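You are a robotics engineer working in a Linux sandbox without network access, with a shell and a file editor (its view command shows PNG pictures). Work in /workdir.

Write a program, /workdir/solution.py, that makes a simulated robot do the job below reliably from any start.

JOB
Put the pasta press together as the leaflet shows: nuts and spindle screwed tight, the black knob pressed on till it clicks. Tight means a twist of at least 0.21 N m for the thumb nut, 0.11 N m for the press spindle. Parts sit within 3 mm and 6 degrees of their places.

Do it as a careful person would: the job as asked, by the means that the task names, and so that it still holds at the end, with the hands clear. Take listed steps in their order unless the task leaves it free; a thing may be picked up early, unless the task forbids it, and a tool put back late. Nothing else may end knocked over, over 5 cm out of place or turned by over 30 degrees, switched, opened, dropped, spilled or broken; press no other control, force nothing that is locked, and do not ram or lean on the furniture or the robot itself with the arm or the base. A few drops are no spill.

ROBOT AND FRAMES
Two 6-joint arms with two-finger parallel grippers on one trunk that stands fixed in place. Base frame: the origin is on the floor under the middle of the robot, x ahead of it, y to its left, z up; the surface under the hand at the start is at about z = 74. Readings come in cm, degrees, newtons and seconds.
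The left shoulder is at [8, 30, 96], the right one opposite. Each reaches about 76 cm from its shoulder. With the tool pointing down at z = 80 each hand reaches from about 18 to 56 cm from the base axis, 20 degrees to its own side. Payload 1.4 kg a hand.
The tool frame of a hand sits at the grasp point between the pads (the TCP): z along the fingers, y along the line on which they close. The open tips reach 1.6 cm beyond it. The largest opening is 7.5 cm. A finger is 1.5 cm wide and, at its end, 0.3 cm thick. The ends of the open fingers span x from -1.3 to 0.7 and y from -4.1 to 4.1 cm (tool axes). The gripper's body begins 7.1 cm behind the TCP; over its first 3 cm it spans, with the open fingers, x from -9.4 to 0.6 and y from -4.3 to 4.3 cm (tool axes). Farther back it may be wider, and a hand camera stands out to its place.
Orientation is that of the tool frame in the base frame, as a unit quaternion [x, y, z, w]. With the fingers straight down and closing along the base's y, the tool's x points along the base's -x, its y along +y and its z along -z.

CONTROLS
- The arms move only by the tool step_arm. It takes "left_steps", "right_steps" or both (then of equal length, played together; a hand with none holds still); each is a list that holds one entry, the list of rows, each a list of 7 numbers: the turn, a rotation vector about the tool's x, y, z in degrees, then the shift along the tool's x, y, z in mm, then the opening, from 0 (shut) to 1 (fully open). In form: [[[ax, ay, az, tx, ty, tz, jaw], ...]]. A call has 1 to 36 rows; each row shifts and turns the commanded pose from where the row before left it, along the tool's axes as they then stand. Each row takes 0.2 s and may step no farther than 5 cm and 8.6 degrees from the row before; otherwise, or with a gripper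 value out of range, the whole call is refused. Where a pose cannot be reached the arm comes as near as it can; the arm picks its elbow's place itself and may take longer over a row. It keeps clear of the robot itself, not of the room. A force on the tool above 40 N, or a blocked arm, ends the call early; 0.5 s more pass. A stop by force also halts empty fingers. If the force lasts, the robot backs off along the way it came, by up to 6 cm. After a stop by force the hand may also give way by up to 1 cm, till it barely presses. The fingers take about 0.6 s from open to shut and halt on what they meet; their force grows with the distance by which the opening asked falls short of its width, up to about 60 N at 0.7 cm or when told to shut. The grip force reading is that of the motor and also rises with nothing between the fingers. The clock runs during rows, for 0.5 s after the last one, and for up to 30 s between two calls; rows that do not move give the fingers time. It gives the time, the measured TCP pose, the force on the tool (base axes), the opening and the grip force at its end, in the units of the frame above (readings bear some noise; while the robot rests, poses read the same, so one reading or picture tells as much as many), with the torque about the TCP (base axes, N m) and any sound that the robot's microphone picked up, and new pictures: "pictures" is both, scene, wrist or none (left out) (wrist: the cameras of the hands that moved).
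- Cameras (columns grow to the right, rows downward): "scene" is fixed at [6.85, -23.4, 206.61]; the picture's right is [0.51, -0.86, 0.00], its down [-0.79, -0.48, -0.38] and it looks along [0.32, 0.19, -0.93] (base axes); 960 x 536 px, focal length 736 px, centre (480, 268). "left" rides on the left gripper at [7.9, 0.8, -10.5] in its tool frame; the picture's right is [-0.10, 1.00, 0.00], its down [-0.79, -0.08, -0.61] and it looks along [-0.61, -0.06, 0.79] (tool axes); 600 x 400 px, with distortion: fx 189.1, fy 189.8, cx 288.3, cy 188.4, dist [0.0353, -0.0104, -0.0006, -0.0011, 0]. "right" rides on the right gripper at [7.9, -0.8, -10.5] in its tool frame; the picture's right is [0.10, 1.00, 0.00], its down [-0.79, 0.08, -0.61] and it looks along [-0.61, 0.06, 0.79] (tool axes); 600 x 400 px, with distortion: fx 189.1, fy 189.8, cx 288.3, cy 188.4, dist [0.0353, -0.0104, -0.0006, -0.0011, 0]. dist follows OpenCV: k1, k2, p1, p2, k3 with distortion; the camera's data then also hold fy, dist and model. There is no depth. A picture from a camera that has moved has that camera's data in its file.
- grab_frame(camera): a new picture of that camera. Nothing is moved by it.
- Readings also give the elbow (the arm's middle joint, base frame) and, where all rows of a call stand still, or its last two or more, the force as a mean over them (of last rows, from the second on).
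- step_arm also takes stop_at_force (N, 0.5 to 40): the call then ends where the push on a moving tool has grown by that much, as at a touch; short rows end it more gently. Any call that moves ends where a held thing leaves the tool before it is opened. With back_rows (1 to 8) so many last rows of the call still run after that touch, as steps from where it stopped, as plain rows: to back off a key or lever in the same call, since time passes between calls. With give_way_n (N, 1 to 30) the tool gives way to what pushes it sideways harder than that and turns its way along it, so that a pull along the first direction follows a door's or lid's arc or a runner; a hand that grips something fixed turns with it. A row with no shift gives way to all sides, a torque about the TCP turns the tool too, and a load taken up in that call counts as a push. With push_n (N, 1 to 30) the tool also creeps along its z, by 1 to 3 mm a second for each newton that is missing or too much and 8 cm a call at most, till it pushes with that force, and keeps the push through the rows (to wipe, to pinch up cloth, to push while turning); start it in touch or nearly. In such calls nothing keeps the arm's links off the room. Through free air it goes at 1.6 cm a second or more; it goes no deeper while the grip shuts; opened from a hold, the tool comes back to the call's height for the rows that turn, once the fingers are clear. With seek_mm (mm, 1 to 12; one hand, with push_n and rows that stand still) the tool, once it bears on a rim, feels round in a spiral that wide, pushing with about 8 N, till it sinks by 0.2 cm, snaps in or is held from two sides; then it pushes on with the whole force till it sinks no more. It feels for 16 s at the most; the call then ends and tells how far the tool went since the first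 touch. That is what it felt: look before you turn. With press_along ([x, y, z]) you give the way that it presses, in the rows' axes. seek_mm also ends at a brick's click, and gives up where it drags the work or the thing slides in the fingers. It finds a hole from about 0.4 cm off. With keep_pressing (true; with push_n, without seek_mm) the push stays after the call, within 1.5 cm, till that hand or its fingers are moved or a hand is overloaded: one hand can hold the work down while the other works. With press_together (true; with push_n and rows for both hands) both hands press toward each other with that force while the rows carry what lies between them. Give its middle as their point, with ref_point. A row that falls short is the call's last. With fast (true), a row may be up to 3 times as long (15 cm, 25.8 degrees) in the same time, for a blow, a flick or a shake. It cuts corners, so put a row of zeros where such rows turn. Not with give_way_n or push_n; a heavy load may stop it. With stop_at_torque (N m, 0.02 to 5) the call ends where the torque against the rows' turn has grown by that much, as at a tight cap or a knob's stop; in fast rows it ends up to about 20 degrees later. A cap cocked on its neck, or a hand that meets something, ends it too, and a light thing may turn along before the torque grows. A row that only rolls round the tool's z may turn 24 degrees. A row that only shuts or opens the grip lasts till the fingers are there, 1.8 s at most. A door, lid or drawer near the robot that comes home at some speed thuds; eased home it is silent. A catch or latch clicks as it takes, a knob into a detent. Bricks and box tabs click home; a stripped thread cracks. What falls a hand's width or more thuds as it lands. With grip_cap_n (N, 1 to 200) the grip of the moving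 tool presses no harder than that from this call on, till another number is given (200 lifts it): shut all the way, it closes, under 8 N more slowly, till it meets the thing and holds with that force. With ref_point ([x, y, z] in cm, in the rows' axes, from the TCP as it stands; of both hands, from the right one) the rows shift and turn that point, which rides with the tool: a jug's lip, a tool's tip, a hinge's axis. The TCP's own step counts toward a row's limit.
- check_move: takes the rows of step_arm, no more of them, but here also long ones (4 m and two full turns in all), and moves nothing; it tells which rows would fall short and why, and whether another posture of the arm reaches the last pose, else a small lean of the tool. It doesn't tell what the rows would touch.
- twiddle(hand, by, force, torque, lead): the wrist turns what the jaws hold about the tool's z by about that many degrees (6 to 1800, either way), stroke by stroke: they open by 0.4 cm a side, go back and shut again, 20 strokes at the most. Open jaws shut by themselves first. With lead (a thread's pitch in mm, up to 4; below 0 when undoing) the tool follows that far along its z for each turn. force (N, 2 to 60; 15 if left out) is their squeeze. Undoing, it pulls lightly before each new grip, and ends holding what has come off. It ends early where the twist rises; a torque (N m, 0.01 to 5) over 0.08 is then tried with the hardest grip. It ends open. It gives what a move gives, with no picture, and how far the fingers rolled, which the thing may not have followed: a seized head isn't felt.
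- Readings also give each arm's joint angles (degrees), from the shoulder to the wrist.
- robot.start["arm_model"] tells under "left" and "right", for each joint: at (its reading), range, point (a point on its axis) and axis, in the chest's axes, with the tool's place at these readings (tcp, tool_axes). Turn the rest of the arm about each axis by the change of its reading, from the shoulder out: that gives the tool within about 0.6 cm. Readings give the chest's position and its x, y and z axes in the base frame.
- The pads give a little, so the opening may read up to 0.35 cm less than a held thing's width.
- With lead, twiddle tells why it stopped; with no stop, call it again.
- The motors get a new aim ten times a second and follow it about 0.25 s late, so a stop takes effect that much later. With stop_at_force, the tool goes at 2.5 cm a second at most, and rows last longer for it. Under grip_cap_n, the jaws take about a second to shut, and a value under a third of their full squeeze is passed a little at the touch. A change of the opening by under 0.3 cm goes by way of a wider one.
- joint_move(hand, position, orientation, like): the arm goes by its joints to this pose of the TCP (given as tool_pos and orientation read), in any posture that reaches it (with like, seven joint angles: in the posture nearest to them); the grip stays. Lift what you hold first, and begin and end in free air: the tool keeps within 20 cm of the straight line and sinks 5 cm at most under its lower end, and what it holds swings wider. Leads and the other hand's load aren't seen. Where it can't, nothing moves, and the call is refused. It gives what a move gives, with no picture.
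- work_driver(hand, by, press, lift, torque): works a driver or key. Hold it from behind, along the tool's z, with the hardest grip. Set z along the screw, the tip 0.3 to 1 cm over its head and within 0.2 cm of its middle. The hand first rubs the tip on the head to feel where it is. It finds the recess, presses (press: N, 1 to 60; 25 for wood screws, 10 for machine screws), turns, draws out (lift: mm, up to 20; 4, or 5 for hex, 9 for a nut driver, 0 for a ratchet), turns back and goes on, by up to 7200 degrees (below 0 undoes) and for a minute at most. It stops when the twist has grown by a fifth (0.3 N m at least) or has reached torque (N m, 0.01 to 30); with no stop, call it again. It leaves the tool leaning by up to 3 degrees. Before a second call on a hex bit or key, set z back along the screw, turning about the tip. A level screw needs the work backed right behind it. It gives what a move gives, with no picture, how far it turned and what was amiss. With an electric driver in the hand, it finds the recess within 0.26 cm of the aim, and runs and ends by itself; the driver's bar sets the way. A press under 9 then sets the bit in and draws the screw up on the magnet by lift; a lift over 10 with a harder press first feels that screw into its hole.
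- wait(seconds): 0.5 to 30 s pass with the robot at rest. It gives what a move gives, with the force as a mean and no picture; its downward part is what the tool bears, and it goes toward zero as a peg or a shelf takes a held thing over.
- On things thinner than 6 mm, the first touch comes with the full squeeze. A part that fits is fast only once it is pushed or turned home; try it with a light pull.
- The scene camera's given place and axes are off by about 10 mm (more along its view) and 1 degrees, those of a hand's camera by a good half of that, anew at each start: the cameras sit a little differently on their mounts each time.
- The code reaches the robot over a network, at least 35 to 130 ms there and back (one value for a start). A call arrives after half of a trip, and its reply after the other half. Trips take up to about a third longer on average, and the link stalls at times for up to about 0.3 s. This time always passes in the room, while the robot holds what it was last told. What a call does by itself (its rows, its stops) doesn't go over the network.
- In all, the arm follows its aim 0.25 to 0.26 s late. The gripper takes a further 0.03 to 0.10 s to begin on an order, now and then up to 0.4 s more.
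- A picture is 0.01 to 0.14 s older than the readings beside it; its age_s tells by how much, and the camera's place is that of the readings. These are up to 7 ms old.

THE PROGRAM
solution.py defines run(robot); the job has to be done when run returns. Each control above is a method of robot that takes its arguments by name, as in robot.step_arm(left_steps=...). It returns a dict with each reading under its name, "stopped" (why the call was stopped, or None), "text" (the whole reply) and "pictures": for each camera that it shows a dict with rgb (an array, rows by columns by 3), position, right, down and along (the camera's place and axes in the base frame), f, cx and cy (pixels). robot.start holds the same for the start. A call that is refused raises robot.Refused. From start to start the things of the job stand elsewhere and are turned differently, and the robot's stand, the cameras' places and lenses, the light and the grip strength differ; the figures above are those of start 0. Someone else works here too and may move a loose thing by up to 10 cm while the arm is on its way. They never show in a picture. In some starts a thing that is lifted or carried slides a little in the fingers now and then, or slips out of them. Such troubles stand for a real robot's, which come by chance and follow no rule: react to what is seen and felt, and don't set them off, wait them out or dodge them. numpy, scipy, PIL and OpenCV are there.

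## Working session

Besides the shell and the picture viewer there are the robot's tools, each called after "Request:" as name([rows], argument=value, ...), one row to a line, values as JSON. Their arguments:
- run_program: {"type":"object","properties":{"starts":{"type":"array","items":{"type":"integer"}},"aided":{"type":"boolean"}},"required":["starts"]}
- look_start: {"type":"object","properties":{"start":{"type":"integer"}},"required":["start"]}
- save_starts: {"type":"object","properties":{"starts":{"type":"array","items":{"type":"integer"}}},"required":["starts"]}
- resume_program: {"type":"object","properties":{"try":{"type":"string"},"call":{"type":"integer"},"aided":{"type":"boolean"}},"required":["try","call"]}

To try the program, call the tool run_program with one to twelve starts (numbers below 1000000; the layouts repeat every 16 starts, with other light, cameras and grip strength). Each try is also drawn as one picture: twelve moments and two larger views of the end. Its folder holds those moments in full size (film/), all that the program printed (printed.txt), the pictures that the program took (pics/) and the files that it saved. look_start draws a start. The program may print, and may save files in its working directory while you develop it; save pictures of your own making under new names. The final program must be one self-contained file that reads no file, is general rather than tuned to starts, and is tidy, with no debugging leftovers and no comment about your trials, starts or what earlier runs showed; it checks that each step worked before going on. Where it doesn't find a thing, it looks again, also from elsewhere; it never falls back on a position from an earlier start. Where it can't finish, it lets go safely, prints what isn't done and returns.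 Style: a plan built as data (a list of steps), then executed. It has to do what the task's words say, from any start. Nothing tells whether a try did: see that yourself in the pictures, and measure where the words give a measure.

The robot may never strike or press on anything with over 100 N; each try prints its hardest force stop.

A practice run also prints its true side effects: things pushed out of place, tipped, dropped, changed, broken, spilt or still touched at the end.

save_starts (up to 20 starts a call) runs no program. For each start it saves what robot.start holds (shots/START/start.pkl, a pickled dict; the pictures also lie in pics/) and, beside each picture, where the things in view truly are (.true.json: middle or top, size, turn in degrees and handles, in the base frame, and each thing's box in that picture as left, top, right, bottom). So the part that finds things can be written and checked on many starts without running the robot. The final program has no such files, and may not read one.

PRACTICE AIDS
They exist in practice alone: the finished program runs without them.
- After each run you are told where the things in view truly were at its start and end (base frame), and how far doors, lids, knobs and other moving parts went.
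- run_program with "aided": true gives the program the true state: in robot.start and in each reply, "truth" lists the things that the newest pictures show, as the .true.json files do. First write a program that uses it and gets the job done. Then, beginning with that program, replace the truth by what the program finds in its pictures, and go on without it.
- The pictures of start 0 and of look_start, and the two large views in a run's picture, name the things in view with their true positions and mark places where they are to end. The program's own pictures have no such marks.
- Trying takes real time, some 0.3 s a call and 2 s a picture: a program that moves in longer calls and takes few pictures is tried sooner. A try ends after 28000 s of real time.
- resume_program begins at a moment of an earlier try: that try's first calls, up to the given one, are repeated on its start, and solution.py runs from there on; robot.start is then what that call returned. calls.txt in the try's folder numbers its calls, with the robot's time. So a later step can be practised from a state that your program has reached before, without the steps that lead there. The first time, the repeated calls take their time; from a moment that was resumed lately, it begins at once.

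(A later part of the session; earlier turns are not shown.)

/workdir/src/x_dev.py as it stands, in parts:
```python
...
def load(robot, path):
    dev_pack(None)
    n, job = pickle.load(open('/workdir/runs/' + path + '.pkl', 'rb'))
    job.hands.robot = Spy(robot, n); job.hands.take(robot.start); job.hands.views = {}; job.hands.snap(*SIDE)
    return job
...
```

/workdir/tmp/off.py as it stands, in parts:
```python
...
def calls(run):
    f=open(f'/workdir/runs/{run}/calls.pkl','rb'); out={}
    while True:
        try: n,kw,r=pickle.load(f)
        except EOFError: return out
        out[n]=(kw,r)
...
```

```bash
cd /workdir; cat src/a_geom.py src/b_shapes.py src/e_world.py
```

```text
import numpy as np
import cv2
from scipy.spatial.transform import Rotation

UP = np.array([0.0, 0.0, 1.0])
DOWN = np.diag([-1.0, 1.0, -1.0])
SIDE = {"left": -1.0, "right": 1.0}
OTHER = {"left": "right", "right": "left"}


def rot(vector):
    """Rotation matrix of a rotation vector in radians."""
    return cv2.Rodrigues(np.asarray(vector, float))[0]


def rotvec(matrix):
    return Rotation.from_matrix(matrix).as_rotvec()


def turn(axis, degrees):
    return rot(np.eye(3)["xyz".index(axis)] * np.radians(degrees))


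def frame(R=np.eye(3), p=(0.0, 0.0, 0.0)):
    T = np.eye(4)
    T[:3, :3], T[:3, 3] = R, p
    return T


def inv(T):
    return frame(T[:3, :3].T, -T[:3, :3].T @ T[:3, 3])


def apply(T, points):
    return np.asarray(points, float) @ T[:3, :3].T + T[:3, 3]


def shifted(T, by):
    return frame(T[:3, :3], T[:3, 3] + by)


def twist(v):
    """The pose that a small turn v[:3] and shift v[3:] lead to."""
    return frame(rot(v[:3]), v[3:])


def untwist(T):
    return np.r_[rotvec(T[:3, :3]), T[:3, 3]]


def adjoint(T):
    """Carries a small turn and shift from the frame T into the frame that T is given in."""
    A = np.zeros((6, 6))
    A[:3, :3] = A[3:, 3:] = T[:3, :3]
    A[3:, :3] = np.cross(T[:3, 3], T[:3, :3].T).T
    return A


def unit(v):
    return v / np.maximum(np.linalg.norm(v, axis=-1, keepdims=True), 1e-12)


def azimuth(v):
    return np.degrees(np.arctan2(v[1], v[0]))


def wrap(degrees, period=360.0):
    return (degrees + period / 2) % period - period / 2


def tool_pose(point, heading, lean):
    """Tool pose with level closing line, the fingers leaning out along the heading."""
    return frame(turn("z", heading) @ turn("y", -lean) @ DOWN, point)


def heading_of(pose):
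    return azimuth(pose[:3, 1]) - 90


UPPER_ARM, FOREARM, FOREARM_BEND, WRIST = 26.4, 25.224, 13.762, 7.4
WRIST_IN_TOOL = np.array([-4.4, 0.0, -16.63])
JOINT_RANGE = np.array([[-148, 173], [-88, 118], [2, 175], [-88, 88], [2, 178], [-118, 118]], float)


def arm_root(hand):
    return np.array([6.0, -30.0 * SIDE[hand], 96.0])


def forward(hand, q):
    """Tool pose, and a point on and the direction of each joint's axis."""
    s = SIDE[hand]
    Z = turn("z", s * q[0])
    ray = lambda a: Z @ [np.sin(np.radians(a)), 0.0, np.cos(np.radians(a))]
    shoulder = arm_root(hand) + 2.0 * Z[:, 0]
    elbow = shoulder + UPPER_ARM * ray(q[1])
    wrist = elbow + FOREARM * ray(q[1] + q[2] - FOREARM_BEND)
    centre = wrist + WRIST * ray(q[1] + q[2] + q[3])
    A = Z @ turn("y", q[1] + q[2] + q[3] - 180)
    R = A @ turn("x", -s * (q[4] - 90)) @ DOWN @ turn("z", s * q[5])
    points = np.array([arm_root(hand), shoulder, elbow, wrist, centre, centre])
    axes = np.array([s * UP, Z[:, 1], Z[:, 1], Z[:, 1], -s * A[:, 0], s * R[:, 2]])
    return frame(R, centre - R @ WRIST_IN_TOOL), points, axes


def inverse(hand, T):
    """Joint angles for a tool pose, or None where it is too far."""
    s = SIDE[hand]
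    centre = apply(T, WRIST_IN_TOOL) - arm_root(hand)
    yaw = np.degrees(np.arctan2(centre[1], centre[0]))
    R = turn("z", -yaw) @ T[:3, :3]
    pitch = np.arctan2(R[0, 2], R[2, 2]) % (2 * np.pi)
    side = np.degrees(np.arcsin(np.clip(R[1, 2], -1, 1)))
    rest = (turn("y", np.degrees(pitch) - 180) @ turn("x", side) @ DOWN).T @ R
    roll = np.degrees(np.arctan2(rest[1, 0], rest[0, 0]))
    x = np.hypot(centre[0], centre[1]) - 2.0 - WRIST * np.sin(pitch)
    z = centre[2] - WRIST * np.cos(pitch)
    c = (x * x + z * z - UPPER_ARM ** 2 - FOREARM ** 2) / (2 * UPPER_ARM * FOREARM)
    if abs(c) > 1:
        return None
    bend = np.arccos(c)
    lift = np.arctan2(x, z) - np.arctan2(FOREARM * np.sin(bend), UPPER_ARM + FOREARM * c)
    lift, elbow = np.degrees(lift), np.degrees(bend) + FOREARM_BEND
    return np.array([s * yaw, lift, elbow, np.degrees(pitch) - lift - elbow, 90 - s * side, s * roll])
from a_geom import *  # build:drop
from scipy.spatial import ConvexHull

ROOM, GREEN, RED, BRASS, WHITE, BLACK, STEEL, POST, RIM, HOLLOW, BORE, GLARE, BLOCK, PAPER, HIDDEN = range(15)
GRAZING = 0.2  # Brass mirrors the room where the sine of the angle of sight is below this.


class Lathe:
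    """A solid of revolution. Its profile of (radius, height) runs up the outside."""

    def __init__(self, profile, paint, at=(0.0, 0.0)):
        self.profile = np.array(profile, float)
        self.paint = np.broadcast_to(paint, len(profile) - 1)
        self.at = np.array([at[0], at[1], 0.0])
        low, high = self.profile[:, 1].min(), self.profile[:, 1].max()
        self.centre = self.at + UP * (low + high) / 2
        self.radius = np.hypot(self.profile[:, 0].max(), (high - low) / 2)

    def faces(self):
        return zip(self.profile[:-1], self.profile[1:], self.paint)

    def hit(self, eye, rays):
        """Distance along each ray to the solid, and the paint that is met."""
        o = eye - self.at
        best, paint = np.full(len(rays), np.inf), np.zeros(len(rays), int)
        with np.errstate(all="ignore"):
            for (r0, z0), (r1, z1), colour in self.faces():
                if z0 == z1:
                    t = (z0 - o[2]) / rays[:, 2]
                    r = np.hypot(o[0] + t * rays[:, 0], o[1] + t * rays[:, 1])
                    found = [(t, (r - r0) * (r - r1) <= 0)]
                else:
                    slope = (r1 - r0) / (z1 - z0)
                    e, k = r0 + slope * (o[2] - z0), slope * rays[:, 2]
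                    a = rays[:, 0] ** 2 + rays[:, 1] ** 2 - k * k
                    b = rays[:, :2] @ o[:2] - e * k
                    root = np.sqrt(b * b - a * (o[:2] @ o[:2] - e * e))
                    found = [(t, (o[2] + t * rays[:, 2] - z0) * (o[2] + t * rays[:, 2] - z1) <= 0)
                             for t in ((-b - root) / a, (-b + root) / a)]
                glares = (colour == BRASS) & (r1 < r0) & (rays[:, 2] > -GRAZING)
                for t, inside in found:
                    nearer = inside & (t > 0) & (t < best)
                    best[nearer], paint[nearer] = t[nearer], np.where(glares[nearer], GLARE, colour)
        return best, paint

    def edges(self, eye, step):
        """Points on the rims and on the outline seen from the eye, with their tangents."""
        o = eye - self.at
        for r, z in self.profile:
            if r > 0:
                a = np.linspace(0, 2 * np.pi, max(8, int(2 * np.pi * r / step)), endpoint=False)
                c, s = np.cos(a), np.sin(a)
                yield self.at + np.c_[r * c, r * s, z + 0 * a], np.c_[-s, c, 0 * a]
        for (r0, z0), (r1, z1), _ in self.faces():
            if z1 > z0:
                c = (r0 + (r1 - r0) * (o[2] - z0) / (z1 - z0)) / max(np.hypot(o[0], o[1]), 1e-6)
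                for a in np.arctan2(o[1], o[0]) + np.array([-1, 1]) * np.arccos(c) if abs(c) < 1 else ():
                    out = np.array([np.cos(a), np.sin(a), 0.0])
                    yield along(self.at + r0 * out + z0 * UP, self.at + r1 * out + z1 * UP, step)

    def distance(self, points):
        """Distance of points from the solid, below zero inside it."""
        d = points - self.at
        q = np.c_[np.hypot(d[:, 0], d[:, 1]), d[:, 2]]
        best, inside = np.full(len(q), np.inf), np.zeros(len(q), bool)
        for a, b in zip(self.profile, np.roll(self.profile, -1, 0)):
            if a[0] > 0 or b[0] > 0:
                t = np.clip((q - a) @ (b - a) / max((b - a) @ (b - a), 1e-9), 0, 1)
                best = np.minimum(best, np.linalg.norm(q - a - t[:, None] * (b - a), axis=1))
            if a[1] != b[1]:
                t = (q[:, 1] - a[1]) / (b[1] - a[1])
                inside ^= ((a[1] > q[:, 1]) != (b[1] > q[:, 1])) & (q[:, 0] < a[0] + t * (b[0] - a[0]))
        return np.where(inside, -best, best)


class Hull:
    """A convex solid, given by its corners."""

    def __init__(self, corners, paint):
        self.corners, self.paint = np.array(corners, float), paint
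        hull = ConvexHull(self.corners)
        self.planes = np.unique(hull.equations.round(6), axis=0)
        self.lines = [sorted(set(hull.simplices[i]) & set(hull.simplices[j]))
                      for i, others in enumerate(hull.neighbors) for j in others
                      if i < j and hull.equations[i, :3] @ hull.equations[j, :3] < 0.999]
        self.centre = (self.corners.min(0) + self.corners.max(0)) / 2
        self.radius = np.linalg.norm(self.corners - self.centre, axis=1).max()

    def hit(self, eye, rays):
        rate = rays @ self.planes[:, :3].T
        t = -(self.planes[:, :3] @ eye + self.planes[:, 3]) / np.where(rate == 0, 1e-12, rate)
        enter = np.where(rate < 0, t, -np.inf).max(1)
        leave = np.where(rate >= 0, t, np.inf).min(1)
        return np.where((enter < leave) & (enter > 0), enter, np.inf), np.full(len(rays), self.paint)

    def edges(self, eye, step):
        for i, j in self.lines if self.paint not in (PAPER, HIDDEN) else ():
            yield along(self.corners[i], self.corners[j], step)

    def distance(self, points):
        return (points @ self.planes[:, :3].T + self.planes[:, 3]).max(1)


def along(a, b, step):
    n = max(1, int(np.linalg.norm(b - a) / step))
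    return a + np.outer((np.arange(n) + 0.5) / n, b - a), np.tile(unit(b - a), (n, 1))


def box(x, y, z, paint, yaw=0.0):
    return Hull(np.array([(a, b, c) for a in x for b in y for c in z]) @ turn("z", yaw).T, paint)


def rod(radius, low, high, paint, at=(0.0, 0.0)):
    return Lathe([(0, low), (radius, low), (radius, high), (0, high)], paint, at)


def cast(bodies, eye, rays):
    """What each ray meets first among bodies, given as (solids, pose): distance, paint, body."""
    depth, paint, owner = np.full(len(rays), np.inf), np.zeros(len(rays), int), np.full(len(rays), -1)
    for index, (solids, pose) in enumerate(bodies):
        o, d = apply(inv(pose), eye), rays @ pose[:3, :3]
        for solid in solids:
            to = solid.centre - o
            near = np.flatnonzero(to @ to - np.maximum(d @ to, 0) ** 2 < solid.radius ** 2)
            if len(near):
                t, colour = solid.hit(o, d[near])
                first = t < depth[near]
                depth[near[first]], paint[near[first]], owner[near[first]] = t[first], colour[first], index
    return depth, paint, owner
from d_picture import *  # build:drop


def variances(degrees, cm):
    return np.r_[np.radians(np.broadcast_to(degrees, 3)), np.broadcast_to(cm, 3)] ** 2


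class Link:
    """A frame whose pose on its parent is known only as well as the world's covariance says."""

    def __init__(self, world, parent=None, variance=np.zeros(6)):
        self.world, self.parent, self.local = world, parent, np.eye(4)
        self.slot = slice(len(world.cov), len(world.cov) + len(variance))
        world.cov = np.pad(world.cov, (0, len(variance)))
        world.cov[self.slot, self.slot] = np.diag(variance)
        world.links.append(self)

    @property
    def pose(self):
        return self.local if self.parent is None else self.parent.pose @ self.local

    def own_jacobian(self):
        return adjoint(self.pose)

    def jacobian(self):
        J = np.zeros((6, len(self.world.cov))) if self.parent is None else self.parent.jacobian()
        J[:, self.slot] = self.own_jacobian()
        return J

    def nudge(self, change, undo=False):
        self.local = self.local @ (inv(twist(change)) if undo else twist(change))

    def loosen(self, degrees, cm, keep=1.0, about=np.eye(4)):
        cov = self.world.cov
        cov[self.slot] *= keep
        cov[:, self.slot] *= keep
        cov[self.slot, self.slot] += adjoint(about) * variances(degrees, cm) @ adjoint(about).T

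    def put(self, pose, degrees, cm, parent=None):
        self.parent, self.local = parent, pose if parent is None else inv(parent.pose) @ pose
        self.loosen(degrees, cm, keep=0.0)


class Thing(Link):
    """A part of the press, its base or the spindle's stand."""

    def __init__(self, world, name):
        super().__init__(world)
        self.kind = name.split()[-1]
        self.solids = SHAPES[self.kind]
        self.known = self.mounted = False

    def loosen_in_hand(self, degrees, cm):
        """Between the pads a part slides along them and swivels about their line, and does little else."""
        self.loosen(degrees * np.array([0.3, 1, 0.3]), cm * np.array([1, 0.3, 1]), about=inv(self.local) @ frame(p=PINCH))


class Arm(Link):
    """An arm with the errors of its readings: joint offsets, and a tilt and shift of the shoulder."""

    def __init__(self, world, hand):
        super().__init__(world, world.trunk, np.r_[np.radians([2.2] * 6 + [0.8] * 2), [1.2] * 3] ** 2)
        self.hand, self.errors, self.tied = hand, np.zeros(11), False
        self.tool = Link(world, self, variances(0.3, 0.15))
        self.camera = Link(world, self.tool, variances(0.5, 0.35))
        self.read, self.joints, self.opening = np.eye(4), None, 0.0

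    def shoulder(self):
        root = frame(p=arm_root(self.hand))
        return root @ twist(np.insert(self.errors[6:], 2, 0.0)) @ inv(root)

    def nudge(self, change, undo=False):
        self.errors = self.errors + (-change if undo else change)
        true, self.points, self.axes = forward(self.hand, self.joints + np.degrees(self.errors[:6]))
        self.local = self.shoulder() @ true @ inv(forward(self.hand, self.joints)[0]) @ self.read

    def own_jacobian(self):
        joints = np.c_[self.axes, np.cross(self.points, self.axes)].T
        root = np.delete(adjoint(frame(p=arm_root(self.hand))), 2, axis=1)
        return adjoint(self.parent.pose @ self.shoulder()) @ np.c_[joints, root]

    def follow(self, read, joints, opening):
        """Take over a new reading. What was learnt of the joints' play fades as they move."""
        travel = np.inf if self.joints is None else np.abs(joints - self.joints).sum()
        self.read, self.joints, self.opening = read, joints, opening
        self.nudge(0.0)
        keep = np.exp(-travel / 60.0) * (0.85 if travel > 0.25 else 0.995)
        self.tool.local = twist(untwist(self.tool.local) * np.exp(-travel / 60.0))
        self.tool.loosen(0.3 * np.sqrt(1 - keep ** 2), 0.15 * np.sqrt(1 - keep ** 2), keep)

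    def joints_for(self, pose):
        """The joint readings at which the tool truly has this pose, or None if it is too far."""
        q = inverse(self.hand, inv(self.parent.pose @ self.shoulder()) @ pose @ inv(self.tool.local))
        return None if q is None else q - np.degrees(self.errors[:6])

    def joints_now(self):
        q = self.joints_for(self.tool.pose)
        return q if q is not None and np.abs(q - self.joints).max() < 5 else self.joints

    def pose_at(self, joints):
        return self.parent.pose @ self.shoulder() @ forward(self.hand, joints + np.degrees(self.errors[:6]))[0] @ self.tool.local

    def root(self):
        return apply(self.parent.pose, arm_root(self.hand))

    def bearing(self, point):
        return azimuth(point - self.root())

    def off_the_trunk(self, pose):
        return apply(inv(self.parent.pose) @ pose, [WRIST_IN_TOOL, self.camera.local[:3, 3]])[:, 0].min() > 21.0

    def limbs(self, pose):
        """Points along the middle of the forearm and of the wrist's housings, with the tool at this pose."""
        joints = self.joints_for(pose)
        _, points, axes = forward(self.hand, self.joints if joints is None else joints)
        elbow, wrist, centre = points[2:5]
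        nose = -6.5 * SIDE[self.hand] * axes[4]
        return apply(self.parent.pose, [*np.linspace(elbow, wrist, 7)[2:], centre, centre + nose, (centre + wrist) / 2 + nose])

    def fingers(self):
        return [(FINGERS[side], self.tool.pose @ frame(p=(0, side * self.opening / 2, 0))) for side in (-1, 1)]


class View:
    """A hand's picture, the reading that goes with it, and what fitting it to the world gave."""

    def __init__(self, arm, data):
        self.arm, self.picture = arm, Picture(data)
        self.reading = (arm.read, arm.joints, arm.opening)
        self.camera, self.support = arm.camera.pose, {}

    def in_sight(self, thing):
        return self.support.get(thing, (0, 0))[1] >= 30


def agreement(thing, *supports):
    """The share of a thing's outline that some views bear out; little of it in sight counts against it."""
    good, seen = np.sum([support.get(thing, (0, 0)) for support in supports], axis=0)
    return good / max(seen, 18)


class World:
    """Where everything is, in the frame of the press's base, kept by a Kalman filter on outlines."""

    def __init__(self, names):
        self.cov, self.links = np.zeros((0, 0)), []
        self.trunk = Link(self)
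        self.trunk.local = frame(p=-TABLE_Z * UP)
        self.arms = {hand: Arm(self, hand) for hand in SIDE}
        self.things = {name: Thing(self, name) for name in names}
        self.random = np.random.default_rng(0)

    def known(self):
        return [thing for thing in self.things.values() if thing.known]

    def loose(self):
        return [thing for thing in self.things.values() if thing.kind in WEIGHT and not thing.mounted and thing.parent is None]

    def held(self, hand):
        return [thing for thing in self.known() if thing.parent is self.arms[hand].tool]

    def nudge(self, change, undo=False):
        for link in self.links:
            link.nudge(change[link.slot], undo)

    def scene(self, arm):
        """The bodies before a hand's camera, and the links of those whose outlines are fitted."""
        other = self.arms[OTHER[arm.hand]]
        bodies = [(thing.solids, thing.pose) for thing in self.known()] + arm.fingers() + other.fingers()
        bodies += [(PALM, arm.tool.pose), (PALM + BOOM, other.tool.pose)]
        return bodies, self.known() + [arm.tool] * 2 + [other.tool] * 2 * len(self.held(other.hand))

    def settle(self, view, change, ignored):
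        """Pull the outlines onto the picture from a first guess; the world is left as it was."""
        camera, picture, size = view.arm.camera, view.picture, len(self.cov)
        widest = 8.0
        while True:
            self.nudge(change)
            bodies, links = self.scene(view.arm)
            outline = Outline(picture, camera.pose, bodies, range(len(links)))
            relative = [adjoint(inv(camera.pose)) @ (link.jacobian() - camera.jacobian()) for link in links]
            self.nudge(change, undo=True)
            groups = [(links[i], relative[i], outline.body == i) for i in np.unique(outline.body)]
            lever = outline.leverage(picture)
            A = np.zeros((len(lever), size))
            for _, J, own in groups:
                A[own] = lever[own] @ J
            coarse = np.maximum(1.0, 15.0 / np.linalg.norm(outline.seen, axis=1))
            spread = np.minimum(np.sqrt((A @ self.cov * A).sum(1) + 0.6 * coarse ** 2), widest * coarse)
            offset, quality = outline.match(picture, spread)
            trust = (quality > 0.1) * np.minimum(quality / 0.5, 1) * np.where(outline.clear, 1.0, 0.4)
            bias = np.c_[0.15 * outline.normal, np.full(len(lever), 0.25)] * coarse[:, None]
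            wanted, error = offset + A @ change, offset
            for scale in (1.0, 0.6, 0.45):
                H, g = np.zeros((size, size)), np.zeros(size)
                weight = trust / (1 + (error / (scale * spread)) ** 2) / (0.3 * spread ** 2 + 0.1)
                for link, J, own in groups:
                    if link not in ignored and np.mean(trust[own] > 0) > 0.3:
                        L, B, w = np.c_[lever[own], wanted[own]], bias[own], weight[own]
                        M = L.T * w @ L - L.T * w @ B @ np.linalg.solve(B.T * w @ B + np.eye(3), B.T * w @ L)
                        H += J.T @ M[:6, :6] @ J
                        g += J.T @ M[:6, 6]
                cov = np.linalg.solve(np.eye(size) + self.cov @ H, self.cov)
                change = cov @ g
                error = wanted - A @ change
            if widest <= 0.8:
                break
            widest = (spread / coarse).max()
            widest = max(0.8, widest * (0.85 if np.abs((error - offset) / coarse).max() > 0.5 * widest else 0.5))
        agrees = (quality > 0.1) & (np.abs(error) < coarse)
        support = {link: (0, 0) for link in links}
        for link, _, own in groups:
            support[link] = (support[link][0] + agrees[own].sum(), support[link][1] + own.sum())
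        return change, (cov + cov.T) / 2, support

    def fit(self, view, guess=None, tries=1, need=None, least=0.55):
        """Learn from a view, unless it fails to show the needed thing. What it does not bear out has no say."""
        guess = np.zeros(len(self.cov)) if guess is None else guess
        starts = [guess] + [self.random.multivariate_normal(guess, 0.3 * self.cov, check_valid="ignore") for _ in range(tries - 1)]
        results = [self.settle(view, start, ()) for start in starts]
        change, cov, support = max(results, key=lambda result: sum(good for good, _ in result[2].values()))
        doubted = [link for link, (good, seen) in support.items() if 0 < good < 0.4 * seen]
        if doubted:
            change, cov, support = self.settle(view, change, doubted)
        view.support = support
        if need is not None and agreement(need, support) < least:
            return False
        self.nudge(change)
        self.cov, view.camera = cov, view.arm.camera.pose
        return True

    def guess(self, view, thing, seen):
        """The likeliest change that puts a thing about where it was seen, in the camera's frame."""
        camera = view.arm.camera
        J = adjoint(inv(thing.pose)) @ (thing.jacobian() - camera.jacobian())
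        miss = untwist(inv(thing.pose) @ camera.pose @ seen)
        return self.cov @ J.T @ np.linalg.solve(J @ self.cov @ J.T + np.diag(variances(4.0, 0.4)), miss)

    def recall(self, view):
        """Set an arm to the reading at which a view was taken."""
        view.arm.follow(*view.reading)
        view.camera = view.arm.camera.pose
```

```bash
cd /workdir; cat tmp/lg.sh; cat tmp/off.py; cat src/d_picture.py; for s in 48 49 50 51 52 53 54 55 57 60 61 63; do echo "--- $s"; grep -E "TROUBLE|SLID|LOOSENED|crack" runs/029_start$s/log.txt | cut -c1-150; done
```

```text
#!/bin/bash
d=/workdir/runs/$1; [ -d $d ] || d=$(ls -d /workdir/runs/$1* | head -1)
grep -v "^  lean\|settle\|stop_at_torque': 0.[0-9]*}  F" $d/log.txt | sed 's/ base [0-9/ ]*/ /;s/the torque grew.*measured one//;s/(array//;s/np.int64\|np.float64//g;s/  */ /g' | uniq | cut -c1-200
import sys,os,pickle,types,time,subprocess
os.chdir('/workdir/tmp')
m=types.ModuleType('<run_path>');sys.modules['<run_path>']=m
src=open('/workdir/solution.py').read()
exec(compile(src,'/workdir/solution.py','exec'),m.__dict__)
m.note=lambda *a:print(*a)
globals().update({k:v for k,v in m.__dict__.items() if not k.startswith('__')})
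def J(path): return pickle.load(open('/workdir/runs/'+path+'.pkl','rb'))[1]
import json,glob
def calls(run):
    f=open(f'/workdir/runs/{run}/calls.pkl','rb'); out={}
    while True:
        try: n,kw,r=pickle.load(f)
        except EOFError: return out
        out[n]=(kw,r)
def view_at(w,run,n,hand,C=None):
    C=C or calls(run); ns=[k for k,(kw,r) in C.items() if 'pictures' in kw and hand+'_steps' in kw]
    files=sorted(glob.glob(f'/workdir/runs/{run}/pics/*_{hand}.png'),key=lambda f:int(os.path.basename(f).split('_')[0]))
    f=files[len(files)-len(ns)+ns.index(n)]; d=json.load(open(f[:-3]+'json')); d['rgb']=cv2.imread(f)[...,::-1]; r=C[n][1]
    for h,arm in w.arms.items():
        arm.follow(frame(Rotation.from_quat(r[h+'_orientation']).as_matrix(),r[h+'_tool_pos']),np.delete(r[h+'_joint angles'],2),r[h+'_opening'])
    return View(w.arms[hand],d)
from c_models import *  # build:drop

TABLE_Z = 74.0
WOOD_RGB = np.array([175.0, 130.0, 85.0])
SCORED = (GREEN, RED, BRASS, WHITE, BLACK, HOLLOW)


def ramp(value, low, high):
    return np.clip((value - low) / (high - low), 0.0, 1.0)


class Picture:
    """A camera picture with its lens, its given pose and a colour score for each paint."""

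    def __init__(self, data):
        self.rgb = np.asarray(data["rgb"], np.float32)
        self.focal = np.array([data["f"], data.get("fy", data["f"])], float)
        self.middle = np.array([data["cx"], data["cy"]], float) - 0.5
        self.dist = np.asarray(data["dist"] if data.get("dist") is not None else np.zeros(5), float)
        axes = Rotation.from_matrix(np.c_[data["right"], data["down"], data["along"]]).as_matrix()
        self.given = frame(axes, data["position"])
        self.size = np.array(self.rgb.shape[1::-1])
        self.grade()

    def project(self, points):
        depth = np.maximum(points[..., 2], 1e-3)
        x, y = np.clip(points[..., 0] / depth, -9, 9), np.clip(points[..., 1] / depth, -9, 9)
        (k1, k2, p1, p2, k3), (fx, fy), (cx, cy) = self.dist.tolist(), self.focal.tolist(), self.middle.tolist()
        r2 = np.minimum(x * x + y * y, 5.0)
        scale = 1 + r2 * (k1 + r2 * (k2 + r2 * k3)) + 2 * (p1 * y + p2 * x)
        return np.stack([(x * scale + p2 * r2) * fx + cx, (y * scale + p1 * r2) * fy + cy], -1)

    def rays(self, pixels):
        flat = ((np.asarray(pixels, float) - self.middle) / self.focal).reshape(-1, 1, 2)
        flat = cv2.undistortPoints(flat, np.eye(3), self.dist).reshape(-1, 2)
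        return unit(np.c_[flat, np.ones(len(flat))])

    def shows(self, pixels, margin=0.0):
        half = (self.size - 1) / 2
        return (np.abs(pixels[..., 0] - half[0]) <= half[0] - margin) & (np.abs(pixels[..., 1] - half[1]) <= half[1] - margin)

    def grade(self):
        """Balance the colours on the wooden table top and score every pixel for each paint."""
        spots = np.array([(x, y, TABLE_Z) for x in np.arange(25, 70, 1.5) for y in np.arange(-50, 42, 1.5)])
        pixels = self.project(apply(inv(self.given), spots))
        colours = sample(self.rgb, pixels[self.shows(pixels)][None])[0] if self.shows(pixels).any() else np.zeros((0, 3))
        colours = colours[(colours[:, 0] > 1.12 * colours[:, 1]) & (colours[:, 1] > 1.15 * colours[:, 2])]
        colours = colours[colours[:, 1] > 60]
        if len(colours) > 30:
            self.rgb = self.rgb * (WOOD_RGB / np.median(colours, 0)).astype(np.float32)
        r, g, b = np.moveaxis(np.log(cv2.GaussianBlur(self.rgb, (0, 0), 0.6) + 8.0), 2, 0)
        u, v = r - g, g - b
        level = np.exp(np.maximum(r, g))
        self.score = np.zeros((HIDDEN + 1,) + self.rgb.shape[:2], np.float32)
        self.score[ROOM] = ramp(np.abs(u - 0.32), 0.2, 0.12) * ramp(np.abs(v - 0.42), 0.26, 0.15) * ramp(level, 55, 100)
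        self.score[GREEN] = ramp(-u, 0.02, 0.2) * ramp(level, 170, 140)
        self.score[RED] = ramp(u - v, 0.2, 0.45) * ramp(u, 0.4, 0.6)
        self.score[BRASS] = ramp(v, 0.52, 0.68) * ramp(v - u, 0.0, 0.15)
        self.score[WHITE] = ramp(u + v, 0.45, 0.3) * ramp(level, 105, 135)
        self.score[BLACK] = ramp(level, 105, 80) * ramp(u + v, 0.7, 0.5) * ramp(u, -0.2, -0.05)
        self.score[HOLLOW] = ramp(level, 130, 80)


def sample(image, pixels):
    pixels = np.ascontiguousarray(pixels, np.float32)
    return cv2.remap(image, pixels, None, cv2.INTER_LINEAR, borderMode=cv2.BORDER_REPLICATE)


class Outline:
    """Visible points on the borders between paints, as a camera should see them."""

    def __init__(self, picture, camera, bodies, wanted):
        eye, to_camera = camera[:3, 3], inv(camera)
        parts = [(np.zeros(0, int), np.zeros((0, 3)), np.zeros((0, 3)), np.zeros((0, 3)), np.zeros(0, int))]
        for index in wanted:
            solids, pose = bodies[index]
            o, T = apply(inv(pose), eye), to_camera @ pose
            for k, solid in enumerate(solids):
                step = 2.0 * max(np.linalg.norm(solid.centre - o), 8.0) / picture.focal[0]
                for points, tangents in solid.edges(o, step):
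                    parts.append((np.full(len(points), index), points, apply(T, points), tangents @ T[:3, :3].T, np.full(len(points), k)))
        self.body, self.local, self.seen, tangents, self.solid = (np.concatenate(column) for column in zip(*parts))
        self.pixel = picture.project(self.seen)
        self.normal = unit(picture.project(self.seen + 0.01 * tangents) - self.pixel)[:, ::-1] * [1, -1]
        self.keep((self.seen[:, 2] > 2.0) & picture.shows(self.pixel, 4))
        self.inner = self.outer = np.zeros(len(self.body), int)
        self.clear = np.zeros(len(self.body), bool)
        if not len(self.body):
            return
        offsets = np.array([-2.6, -1.2, -0.15, 0.15, 1.2, 2.6])
        rays = picture.rays(self.pixel + offsets[:, None, None] * self.normal) @ camera[:3, :3].T
        depth, paint, owner = (a.reshape(len(offsets), -1) for a in cast(bodies, eye, rays))
        distance = np.linalg.norm(self.seen, axis=1)
        flip = np.where(owner[2] == owner[3], np.abs(depth[3] - distance) < np.abs(depth[2] - distance),
                        owner[3] == self.body)
        self.normal[flip] *= -1
        depth, paint, owner = (np.where(flip, a[::-1], a) for a in (depth, paint, owner))
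        self.inner, self.outer = paint[2], paint[3]
        self.clear = (paint[0] == paint[2]) & (paint[5] == paint[3])
        self.keep((owner[2] == self.body) & (np.abs(depth[2] - distance) < 0.03 * distance)
                  & (depth[3] > 0.985 * distance) & (paint[2] != paint[3]) & (paint[1] == paint[2])
                  & (paint[4] == paint[3]) & (paint != HIDDEN).all(0) & ((paint[2] != WHITE) | (paint[3] != PAPER))
                  & ((paint[2] != GLARE) | (owner[3] == self.body)))
        self.keep(np.sort(np.unique(self.pixel // 2, axis=0, return_index=True)[1]))

    def keep(self, which):
        for name, value in vars(self).items():
            setattr(self, name, value[which])

    def match(self, picture, spread):
        """For each point, how far along its normal the picture has that border, and how plainly."""
        reach = np.ceil(min(3 * spread.max(), 24.0)) + 4
        s = np.arange(-reach, reach + 0.25, 0.5)
        line = self.pixel[:, None] + s[:, None] * self.normal[:, None]
        across = self.normal[:, None, ::-1] * [1, -1]
        colour = sum(sample(picture.rgb, line + k * across) for k in (-0.8, 0, 0.8)) / 3
        cell = np.clip(np.rint(line).astype(int), 0, picture.size - 1)
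        first, second = (picture.score[paint[:, None], cell[..., 1], cell[..., 0]] for paint in (self.inner, self.outer))
        before, after = (lambda a: a[:, :-8]), (lambda a: a[:, 8:])
        jump = after(colour) - before(colour)
        slope = cv2.sepFilter2D(colour, -1, np.array([-1, -2, -1.7, 0, 1.7, 2, 1]) / 8.7, np.ones(1))[:, 4:-4]
        strength = np.maximum((slope * unit(jump)).sum(2), 0)
        fit = np.maximum(before(first) - after(first), after(second) - before(second))
        plain = ~np.isin(self.inner, SCORED) & ~np.isin(self.outer, SCORED)
        fit = np.where(plain[:, None], 0.5, fit)
        quality = np.maximum(fit, 0) * strength / (strength + 6.0)
        peak = np.zeros(strength.shape, bool)
        peak[:, 1:-1] = (strength[:, 1:-1] >= strength[:, :-2]) & (strength[:, 1:-1] > strength[:, 2:])
        s = s[4:-4]
        merit = peak * quality * np.sqrt(strength) * np.exp(-0.25 * (s / spread[:, None]) ** 2) * (np.abs(s) <= 3 * spread[:, None])
        rows, at = np.arange(len(merit)), np.clip(merit.argmax(1), 1, len(s) - 2)
        a, b, c = ((slope[rows, at + k] * unit(jump[rows, at])).sum(1) for k in (-1, 0, 1))
        offset = s[at] + 0.5 * np.clip(0.5 * (a - c) / np.minimum(a - 2 * b + c, -1e-6), -1, 1)
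        return offset, np.where(merit[rows, at] > 0, quality[rows, at], 0.0)

    def leverage(self, picture):
        """Pixels along the normal for a turn and a shift of each point in the camera's frame."""
        pull = np.stack([((picture.project(self.seen + 1e-3 * axis) - self.pixel) * self.normal).sum(1)
                         for axis in np.eye(3)], 1) / 1e-3
        return np.c_[np.cross(self.seen, pull), pull]
--- 48
--- 49
--- 50
TROUBLE the left hand has no clear way
TROUBLE the nut slipped out of the fingers
TROUBLE the left hand was stopped on its way: stopped in row 1 (left hand): the held thing left the tool; the commanded pose is now the measured one
--- 51
  SLID 0.4 0.69
TROUBLE the nut slipped out of the fingers
TROUBLE the nut slipped out of the fingers
  SLID 0.7 0.91
--- 52
--- 53
--- 54
TROUBLE the nut slipped out of the fingers
  SLID 0.33 0.53
TROUBLE the left nut does not rest in its place
TROUBLE the left nut does not rest in its place
TROUBLE the left nut does not rest in its place
TROUBLE the left nut does not rest in its place
  SLID 0.4 0.63
TROUBLE the left nut does not rest in its place
--- 55
TROUBLE the piston is not seen where it was
  SLID 0.1 0.61
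TROUBLE the die does not rest in its place
TROUBLE the die is nowhere in sight
TROUBLE the nut slipped out of the fingers
TROUBLE the wheel does not slip over the hexagon
  SLID 0.53 0.88
TROUBLE the knob slipped out of the fingers
--- 57
TROUBLE the yoke sticks on its way down
--- 60
  SLID 0.71 0.92
--- 61
--- 63
TROUBLE the nut is not seen where it was
```

```bash
cd /workdir; cat > tmp/tr.py <<'E'
import sys,pickle,numpy as np
np.set_printoptions(precision=2,suppress=True,linewidth=200)
run,name=sys.argv[1],sys.argv[2]; a,b=int(sys.argv[3]),int(sys.argv[4])
f=open(f'/workdir/runs/{run}/calls.pkl','rb'); last=None
while True:
    try: n,kw,r=pickle.load(f)
    except EOFError: break
    if not a<=n<=b: continue
    T=[(tuple(t['centre']),t['tilt'],t['yaw']) for t in r.get('truth',[]) if name in t['name']]
    hs=[h for h in('left','right') if h+'_steps' in kw]
    s=' '.join(f"{h[0]} {r[h+'_tool_pos']} op {r[h+'_opening']} gf {r[h+'_grip_force']} rows {len(kw[h+'_steps'][0])}" for h in hs)
    if len(sys.argv)>5 or T!=last or r['stopped']: print(n,r['time_s'],s,'PIC' if 'pictures' in kw else '',T if T!=last else '',r['stopped'] or '', [l for l in r['text'].split('\n') if 'heard' in l] or '')
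    last=T
E
tmp/lg.sh 029_start54 | sed -n '/== 5/,$p' | cut -c1-170 | head -90
```

```text
== 5 set the left nut on its post
 grip 2.58 left 35 -23.32 -34.78
 #147 look nut [11.42 11.57 -0. ] [ 0. -0.] 69/74 true [11.4 11.5 0. ] 0 -83.0
 #149 look nut [11.45 11.58 -0. ] [ 0. -0.] 78/78 true [11.4 11.5 0. ] 0 -83.0
 #151 look nut [11.46 11.57 -0. ] [ 0. -0.] 69/72 true [11.4 11.5 0. ] 0 -83.0
 #153 look nut [11.44 11.52 -0. ] [ 0. -0.] 72/75 true [11.4 11.5 0. ] 0 -83.0
 pick error [-0.2 -0.09 -0.12 -0.17 0.9 0.44]
 #157 look nut [11.33 11.8 2.35] [ 1. -1.2] 51/67 true [11.4 11.7 2.2] 1 -92.0
 #159 {} stopped in row 8 (left hand): the held thing left the tool; the commanded pose is now the measured one F [-2.5, 1.2, -0.5] M [0.01, -0.02, 0.02] op 0.0
TROUBLE the nut slipped out of the fingers
 #164 look nut [ 6.61 7.32 17.41] [-0.9 0.1] 0/0 0/0 true [14.8 10.2 0. ] 180 -134.0
 #167 look nut [ 6.61 7.32 17.41] [-0.9 0.1] 0/0 0/0 true [14.8 10.2 0. ] 180 -134.0
 #170 look nut [ 6.61 7.32 17.41] [-0.9 0.1] 0/0 0/0 true [14.8 10.2 0. ] 180 -134.0
 find nut True [14.54 10.38 0. ] (0.54, [], ((15), (19)))
 grip 2.82 left 45 -23.14 -44.76
 #174 look nut [14.52 10.46 0. ] [0. 0.] 61/80 true [14.8 10.2 0. ] 180 -134.0
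 #176 look nut [14.52 10.52 0. ] [0. 0.] 42/71 true [14.8 10.2 0. ] 180 -134.0
 #178 look nut [14.53 10.55 0. ] [0. 0.] 31/72 true [14.8 10.2 0. ] 180 -134.0
 #180 look nut [14.53 10.6 0. ] [0. 0.] 31/70 true [14.8 10.2 0. ] 180 -134.0
 pick error [ 0.02 0.08 -0.28 2.5 -0.18 1.8 ]
 #184 look nut [14.46 10.71 2.44] [-0.5 -0.7] 38/62 true [14.8 10.2 2.3] 179 -134.0
 SLID 0.33 0.53
 #189 look nut [ 0.18 5.23 19.32] [ 5.4 -7.9] 24/45 3/27 true [ 0.5 4.8 19.4] 179 -156.0
 #193 look nut [ 0.31 4.89 17.96] [-2.3 2.7] 21/46 13/24 true [ 0.3 4.9 18. ] 171 -157.0
 #195 look nut [ 0.06 5.27 18.13] [-0.6 1. ] 24/52 16/27 true [ 0.1 5.3 18.2] 174 -157.0
 #198 look nut [-0.05 5.24 18.08] [-0.7 0.1] 25/57 19/29 true [-0.1 5.2 18.2] 175 -157.0
 enter [ 0.19 5.08 17.57] [-0.2, 0.4, 0.6]
 enter [ 0.14 5.05 17.54] [-1.3, 0.8, 1.9]
 #204 look nut [-0.08 5.21 15.68] [0.5 1.6] 21/35 21/25 true [-0.1 5.2 16. ] 176 -158.0
 enter [-0.08 5.21 15.68] [0.2, -0.9, 0.6]
 #206 look nut [-0.03 5.27 16.26] [0.2 0.6] 28/56 22/24 true [ 0. 5.2 16.6] 178 -157.0
 #210 look nut [ 0. 5.2 16.73] [-0. 0.] 6/72 7/47 true [ 0. 5.2 16. ] 180 -156.0
 among [((16.7), (0.28)), ((17.3), (0.02)), ((17.9), (0.21)), ((16.2), (0.92))]
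 seen True [ 0.02 5.21 15.65] [-0.33 -0.48]
 #214 look nut [-0.03 5.27 15.77] [ 0.5 -1.6] 61/83 21/24 true [ 0. 5.2 16. ] 180 -156.0
 among [((16.7), (0.67)), ((17.3), (0.57)), ((17.9), (0.29)), ((16.2), (0.91))]
 seen True [-0.02 5.23 15.7 ] [ 0.63 -0.39]
TROUBLE the left nut does not rest in its place
 #215 look nut [-0.02 5.28 15.76] [ 1. -1.9] 63/85 21/24 true [ 0. 5.2 16. ] 180 -156.0
 among [((16.7), (0.86)), ((17.3), (0.54)), ((17.9), (0.06)), ((15.7), (0.89))]
 seen True [ 0.01 5.21 15.66] [-0. 0.27]
 #217 look nut [-0.04 5.33 15.84] [ 0.8 -3.3] 56/78 15/26 true [ 0. 5.2 16. ] 180 -156.0
 among [((16.7), (0.67)), ((17.3), (0.47)), ((17.9), (0.03)), ((15.7), (0.87))]
 seen True [ 0.01 5.21 15.67] [-0.52 -0.26]
 #220 look nut [-0.01 5.22 15.65] [-0.5 -0.5] 45/54 true [ 0. 5.2 16. ] 180 -156.0
 #222 look nut [-0.04 5.21 15.66] [ 0.5 -0.7] 42/60 true [ 0. 5.2 16. ] 180 -156.0
 #224 look nut [-0.05 5.26 15.66] [ 0.2 -0.7] 36/50 true [ 0. 5.2 16. ] 180 -156.0
 pick error [ 0.21 0.54 -0.42 0.71 -0.33 0.78]
 #227 look nut [-0.08 5.27 18.15] [0.1 0.1] 31/60 true [ 0. 5.2 18.3] 180 -157.0
 #233 look nut [ 0.25 5.19 19.46] [-1.5 1.3] 31/60 0/27 true [ 0.3 5.2 19.7] 180 -157.0
 #236 look nut [ 0.13 5.29 18.29] [-0.7 1.1] 33/64 19/28 true [ 0.2 5.3 18.5] 178 -157.0
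 #238 look nut [-0.02 5.24 18.06] [ 1.6 -1.4] 32/57 19/28 true [ 0. 5.2 18.2] 177 -157.0
 enter [ 0.04 5.33 16.96] [1.8, -0.9, -0.4]
 #240 look nut [-0.05 5.15 16.9 ] [ 0.5 -0.6] 32/57 19/25 true [ 0. 5.1 17.1] 178 -157.0
 enter [-0.05 5.15 16.9 ] [0.8, -0.3, 0.7]
 #242 look nut [ 0.01 5.25 16.4 ] [ 0.5 -0.8] 31/56 15/24 true [ 0. 5.3 16.6] 179 -157.0
 #246 look nut [-0. 5.2 16.73] [-0. -0.] 11/70 7/43 true [ 0. 5.3 16. ] 180 -157.0
 among [((16.7), (0.33)), ((17.3), (0.02)), ((17.9), (0.17)), ((16.3), (0.87))]
 seen True [-0.03 5.27 15.67] [-0.06 -1.15]
 #250 look nut [-0.08 5.3 15.74] [ 0.7 -2.6] 66/82 17/23 true [ 0. 5.3 16. ] 180 -157.0
 among [((16.7), (0.65)), ((17.3), (0.56)), ((17.9), (0.02)), ((16.3), (0.92))]
 seen True [-0.08 5.27 15.69] [ 0.65 -1.51]
TROUBLE the left nut does not rest in its place
 #251 look nut [-0.08 5.33 15.75] [ 1.3 -2.8] 71/82 17/23 true [ 0. 5.3 16. ] 180 -157.0
 among [((16.7), (0.64)), ((17.3), (0.61)), ((17.9), (0.03)), ((15.7), (0.88))]
 seen True [-0.07 5.27 15.69] [ 0.89 -0.75]
 #253 look nut [-0.07 5.29 15.73] [ 0.7 -1.8] 57/78 21/25 true [ 0. 5.3 16. ] 180 -157.0
 among [((16.7), (0.85)), ((17.3), (0.54)), ((17.9), (0.05)), ((15.7), (0.88))]
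 seen True [-0.06 5.26 15.68] [ 0.12 -1.08]
 #256 look nut [-0.07 5.28 15.67] [ 0.4 -0.8] 54/63 true [ 0. 5.3 16. ] 180 -157.0
 #258 look nut [-0.08 5.3 15.67] [ 0.7 -1.4] 44/60 true [ 0. 5.3 16. ] 180 -157.0
 #260 look nut [-0.11 5.29 15.67] [ 0.4 -1.3] 38/55 true [ 0. 5.3 16. ] 180 -157.0
 pick error [-0.02 0.23 -0.06 0.25 1.33 0.36]
 #263 look nut [-0.12 5.31 18.31] [0. 0.3] 30/62 true [ 0. 5.3 18.5] 179 -158.0
 #269 look nut [ 0.11 5.43 19.24] [-0.4 1. ] 28/51 2/27 true [ 0.2 5.4 19.4] 179 -158.0
 #273 look nut [ 0.08 5.21 18.11] [ 1.1 -1.5] 26/48 19/27 true [ 0.1 5.2 18.3] 178 -158.0
 #275 look nut [-0. 5.18 18.17] [-0.2 0.8] 27/54 18/27 true [ 0. 5.2 18.5] 180 -158.0
 enter [-0. 5.23 16.84] [-1.9, 1.8, 0.1]
 #277 look nut [-0. 5.23 16.88] [-0.3 0.3] 27/41 20/26 true [ 0. 5.2 17.1] 179 -158.0
 enter [-0. 5.23 16.88] [-0.2, 0.5, -0.1]
 #279 look nut [-0.05 5.24 16.37] [ 0.7 -0.7] 36/67 10/22 true [ 0. 5.2 16.6] 179 -158.0
 #283 look nut [-0. 5.2 16.73] [-0. -0.] 13/72 5/37 true [ 0. 5.2 16. ] 180 -158.0
 among [((16.7), (0.16)), ((17.3), (0.07)), ((17.9), (0.17)), ((16.3), (0.83))]
 seen True [-0.05 5.26 15.64] [ 1.4 -1.86]
 #287 look nut [-0.08 5.31 15.79] [ 1. -2.5] 64/82 16/26 true [ 0. 5.2 16. ] 180 -158.0
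 among [((16.7), (0.77)), ((17.3), (0.5)), ((17.9), (0.03)), ((16.3), (0.82))]
 seen True [-0.07 5.27 15.71] [ 1.26 -1.37]
TROUBLE the left nut does not rest in its place
 #288 look nut [-0.09 5.35 15.81] [ 1.6 -3.5] 68/82 13/24 true [ 0. 5.2 16. ] 180 -158.0
 among [((16.7), (0.65)), ((17.3), (0.56)), ((17.9), (0.06)), ((15.7), (0.82))]
```

```bash
cd /workdir; cat > tmp/slips.py <<'E'
import sys,pickle,glob,os,numpy as np
np.set_printoptions(precision=2,suppress=True,linewidth=200)
for d in sorted(glob.glob('/workdir/runs/0*')):
    if len(sys.argv)>1 and not os.path.basename(d).startswith(sys.argv[1]): continue
    if not os.path.exists(d+'/calls.pkl'): continue
    f=open(d+'/calls.pkl','rb'); C=[]
    while True:
        try: C.append(pickle.load(f))
        except Exception: break
    for i,c in enumerate(C):
        try: n,kw,r=c
        except Exception: break
        if r.get('stopped') and 'left the tool' in r['stopped']:
            h='left' if '(left' in r['stopped'] else 'right'
            p=C[i-1][2]
            # time of grasp
            j=i-1
            while j>0 and abs(C[j-1][2][h+'_opening']-p[h+'_opening'])<0.4: j-=1
            before={t['name']+str(k):t for k,t in enumerate(p.get('truth',[]))}
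            after=[(t['name'],t['centre'],t['tilt']) for c2 in C[i:i+14] for t in c2[2].get('truth',[]) if t['tilt']>20]
            print(os.path.basename(d),n,h,'t',r['time_s'],'held for',round(r['time_s']-C[j][2]['time_s'],1),'op',p[h+'_opening'],'->',r[h+'_opening'],'gf',p[h+'_grip_force'],'pos',r[h+'_tool_pos'],'from',C[j][2][h+'_tool_pos'],after[-1:],[l for c2 in C[i:i+2] for l in c2[2]['text'].split('\n') if 'heard' in l])
E
python tmp/slips.py
```

```text
027_start13 105 left t 262.9 held for 8.9 op 2.06 -> 0.0 gf 60.2 pos [46.12, -0.11, 94.76] from [38.38, 11.47, 78.26] [] []
028_start33 541 right t 1159.3 held for 5.1 op 2.63 -> 0.0 gf 59.7 pos [49.11, -11.48, 94.35] from [50.04, -10.78, 93.16] [] []
028_start40 151 right t 383.8 held for 8.5 op 3.56 -> 0.0 gf 49.6 pos [43.44, -15.57, 90.94] from [37.49, -26.66, 76.16] [] []
028_start40 528 right t 1338.2 held for 9.2 op 2.7 -> 0.0 gf 49.7 pos [47.05, -11.82, 98.85] from [48.29, -23.62, 76.26] [] ['heard: thud']
028_start42 539 right t 1247.2 held for 6.9 op 2.67 -> 0.0 gf 50.5 pos [46.91, -11.46, 91.68] from [49.81, -11.06, 92.4] [] []
029_start50 156 left t 403.6 held for 1.0 op 0.0 -> 0.0 gf 32.5 pos [61.17, 6.36, 79.72] from [61.14, 6.37, 79.61] [] []
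029_start51 348 right t 879.0 held for 9.8 op 2.69 -> 0.0 gf 56.2 pos [50.25, -18.49, 92.26] from [50.26, -18.96, 75.71] [] []
029_start51 376 right t 933.0 held for 10.6 op 2.69 -> 0.0 gf 56.0 pos [48.71, -11.61, 96.91] from [49.44, -20.24, 75.27] [] ['heard: thud']
029_start54 159 left t 409.2 held for 9.7 op 2.69 -> 0.0 gf 50.3 pos [56.04, 2.02, 94.69] from [60.87, 6.06, 77.17] [('thumb nut', [64.8, 5.2, 74.8], 180)] []
029_start55 388 right t 951.4 held for 10.6 op 2.7 -> 0.0 gf 51.1 pos [49.55, -15.73, 95.82] from [50.98, -22.45, 77.15] [] []
029_start55 879 left t 2090.7 held for 8.7 op 2.05 -> 0.0 gf 51.2 pos [55.32, 7.82, 98.56] from [56.15, 14.86, 75.03] [] ['heard: thud']
```

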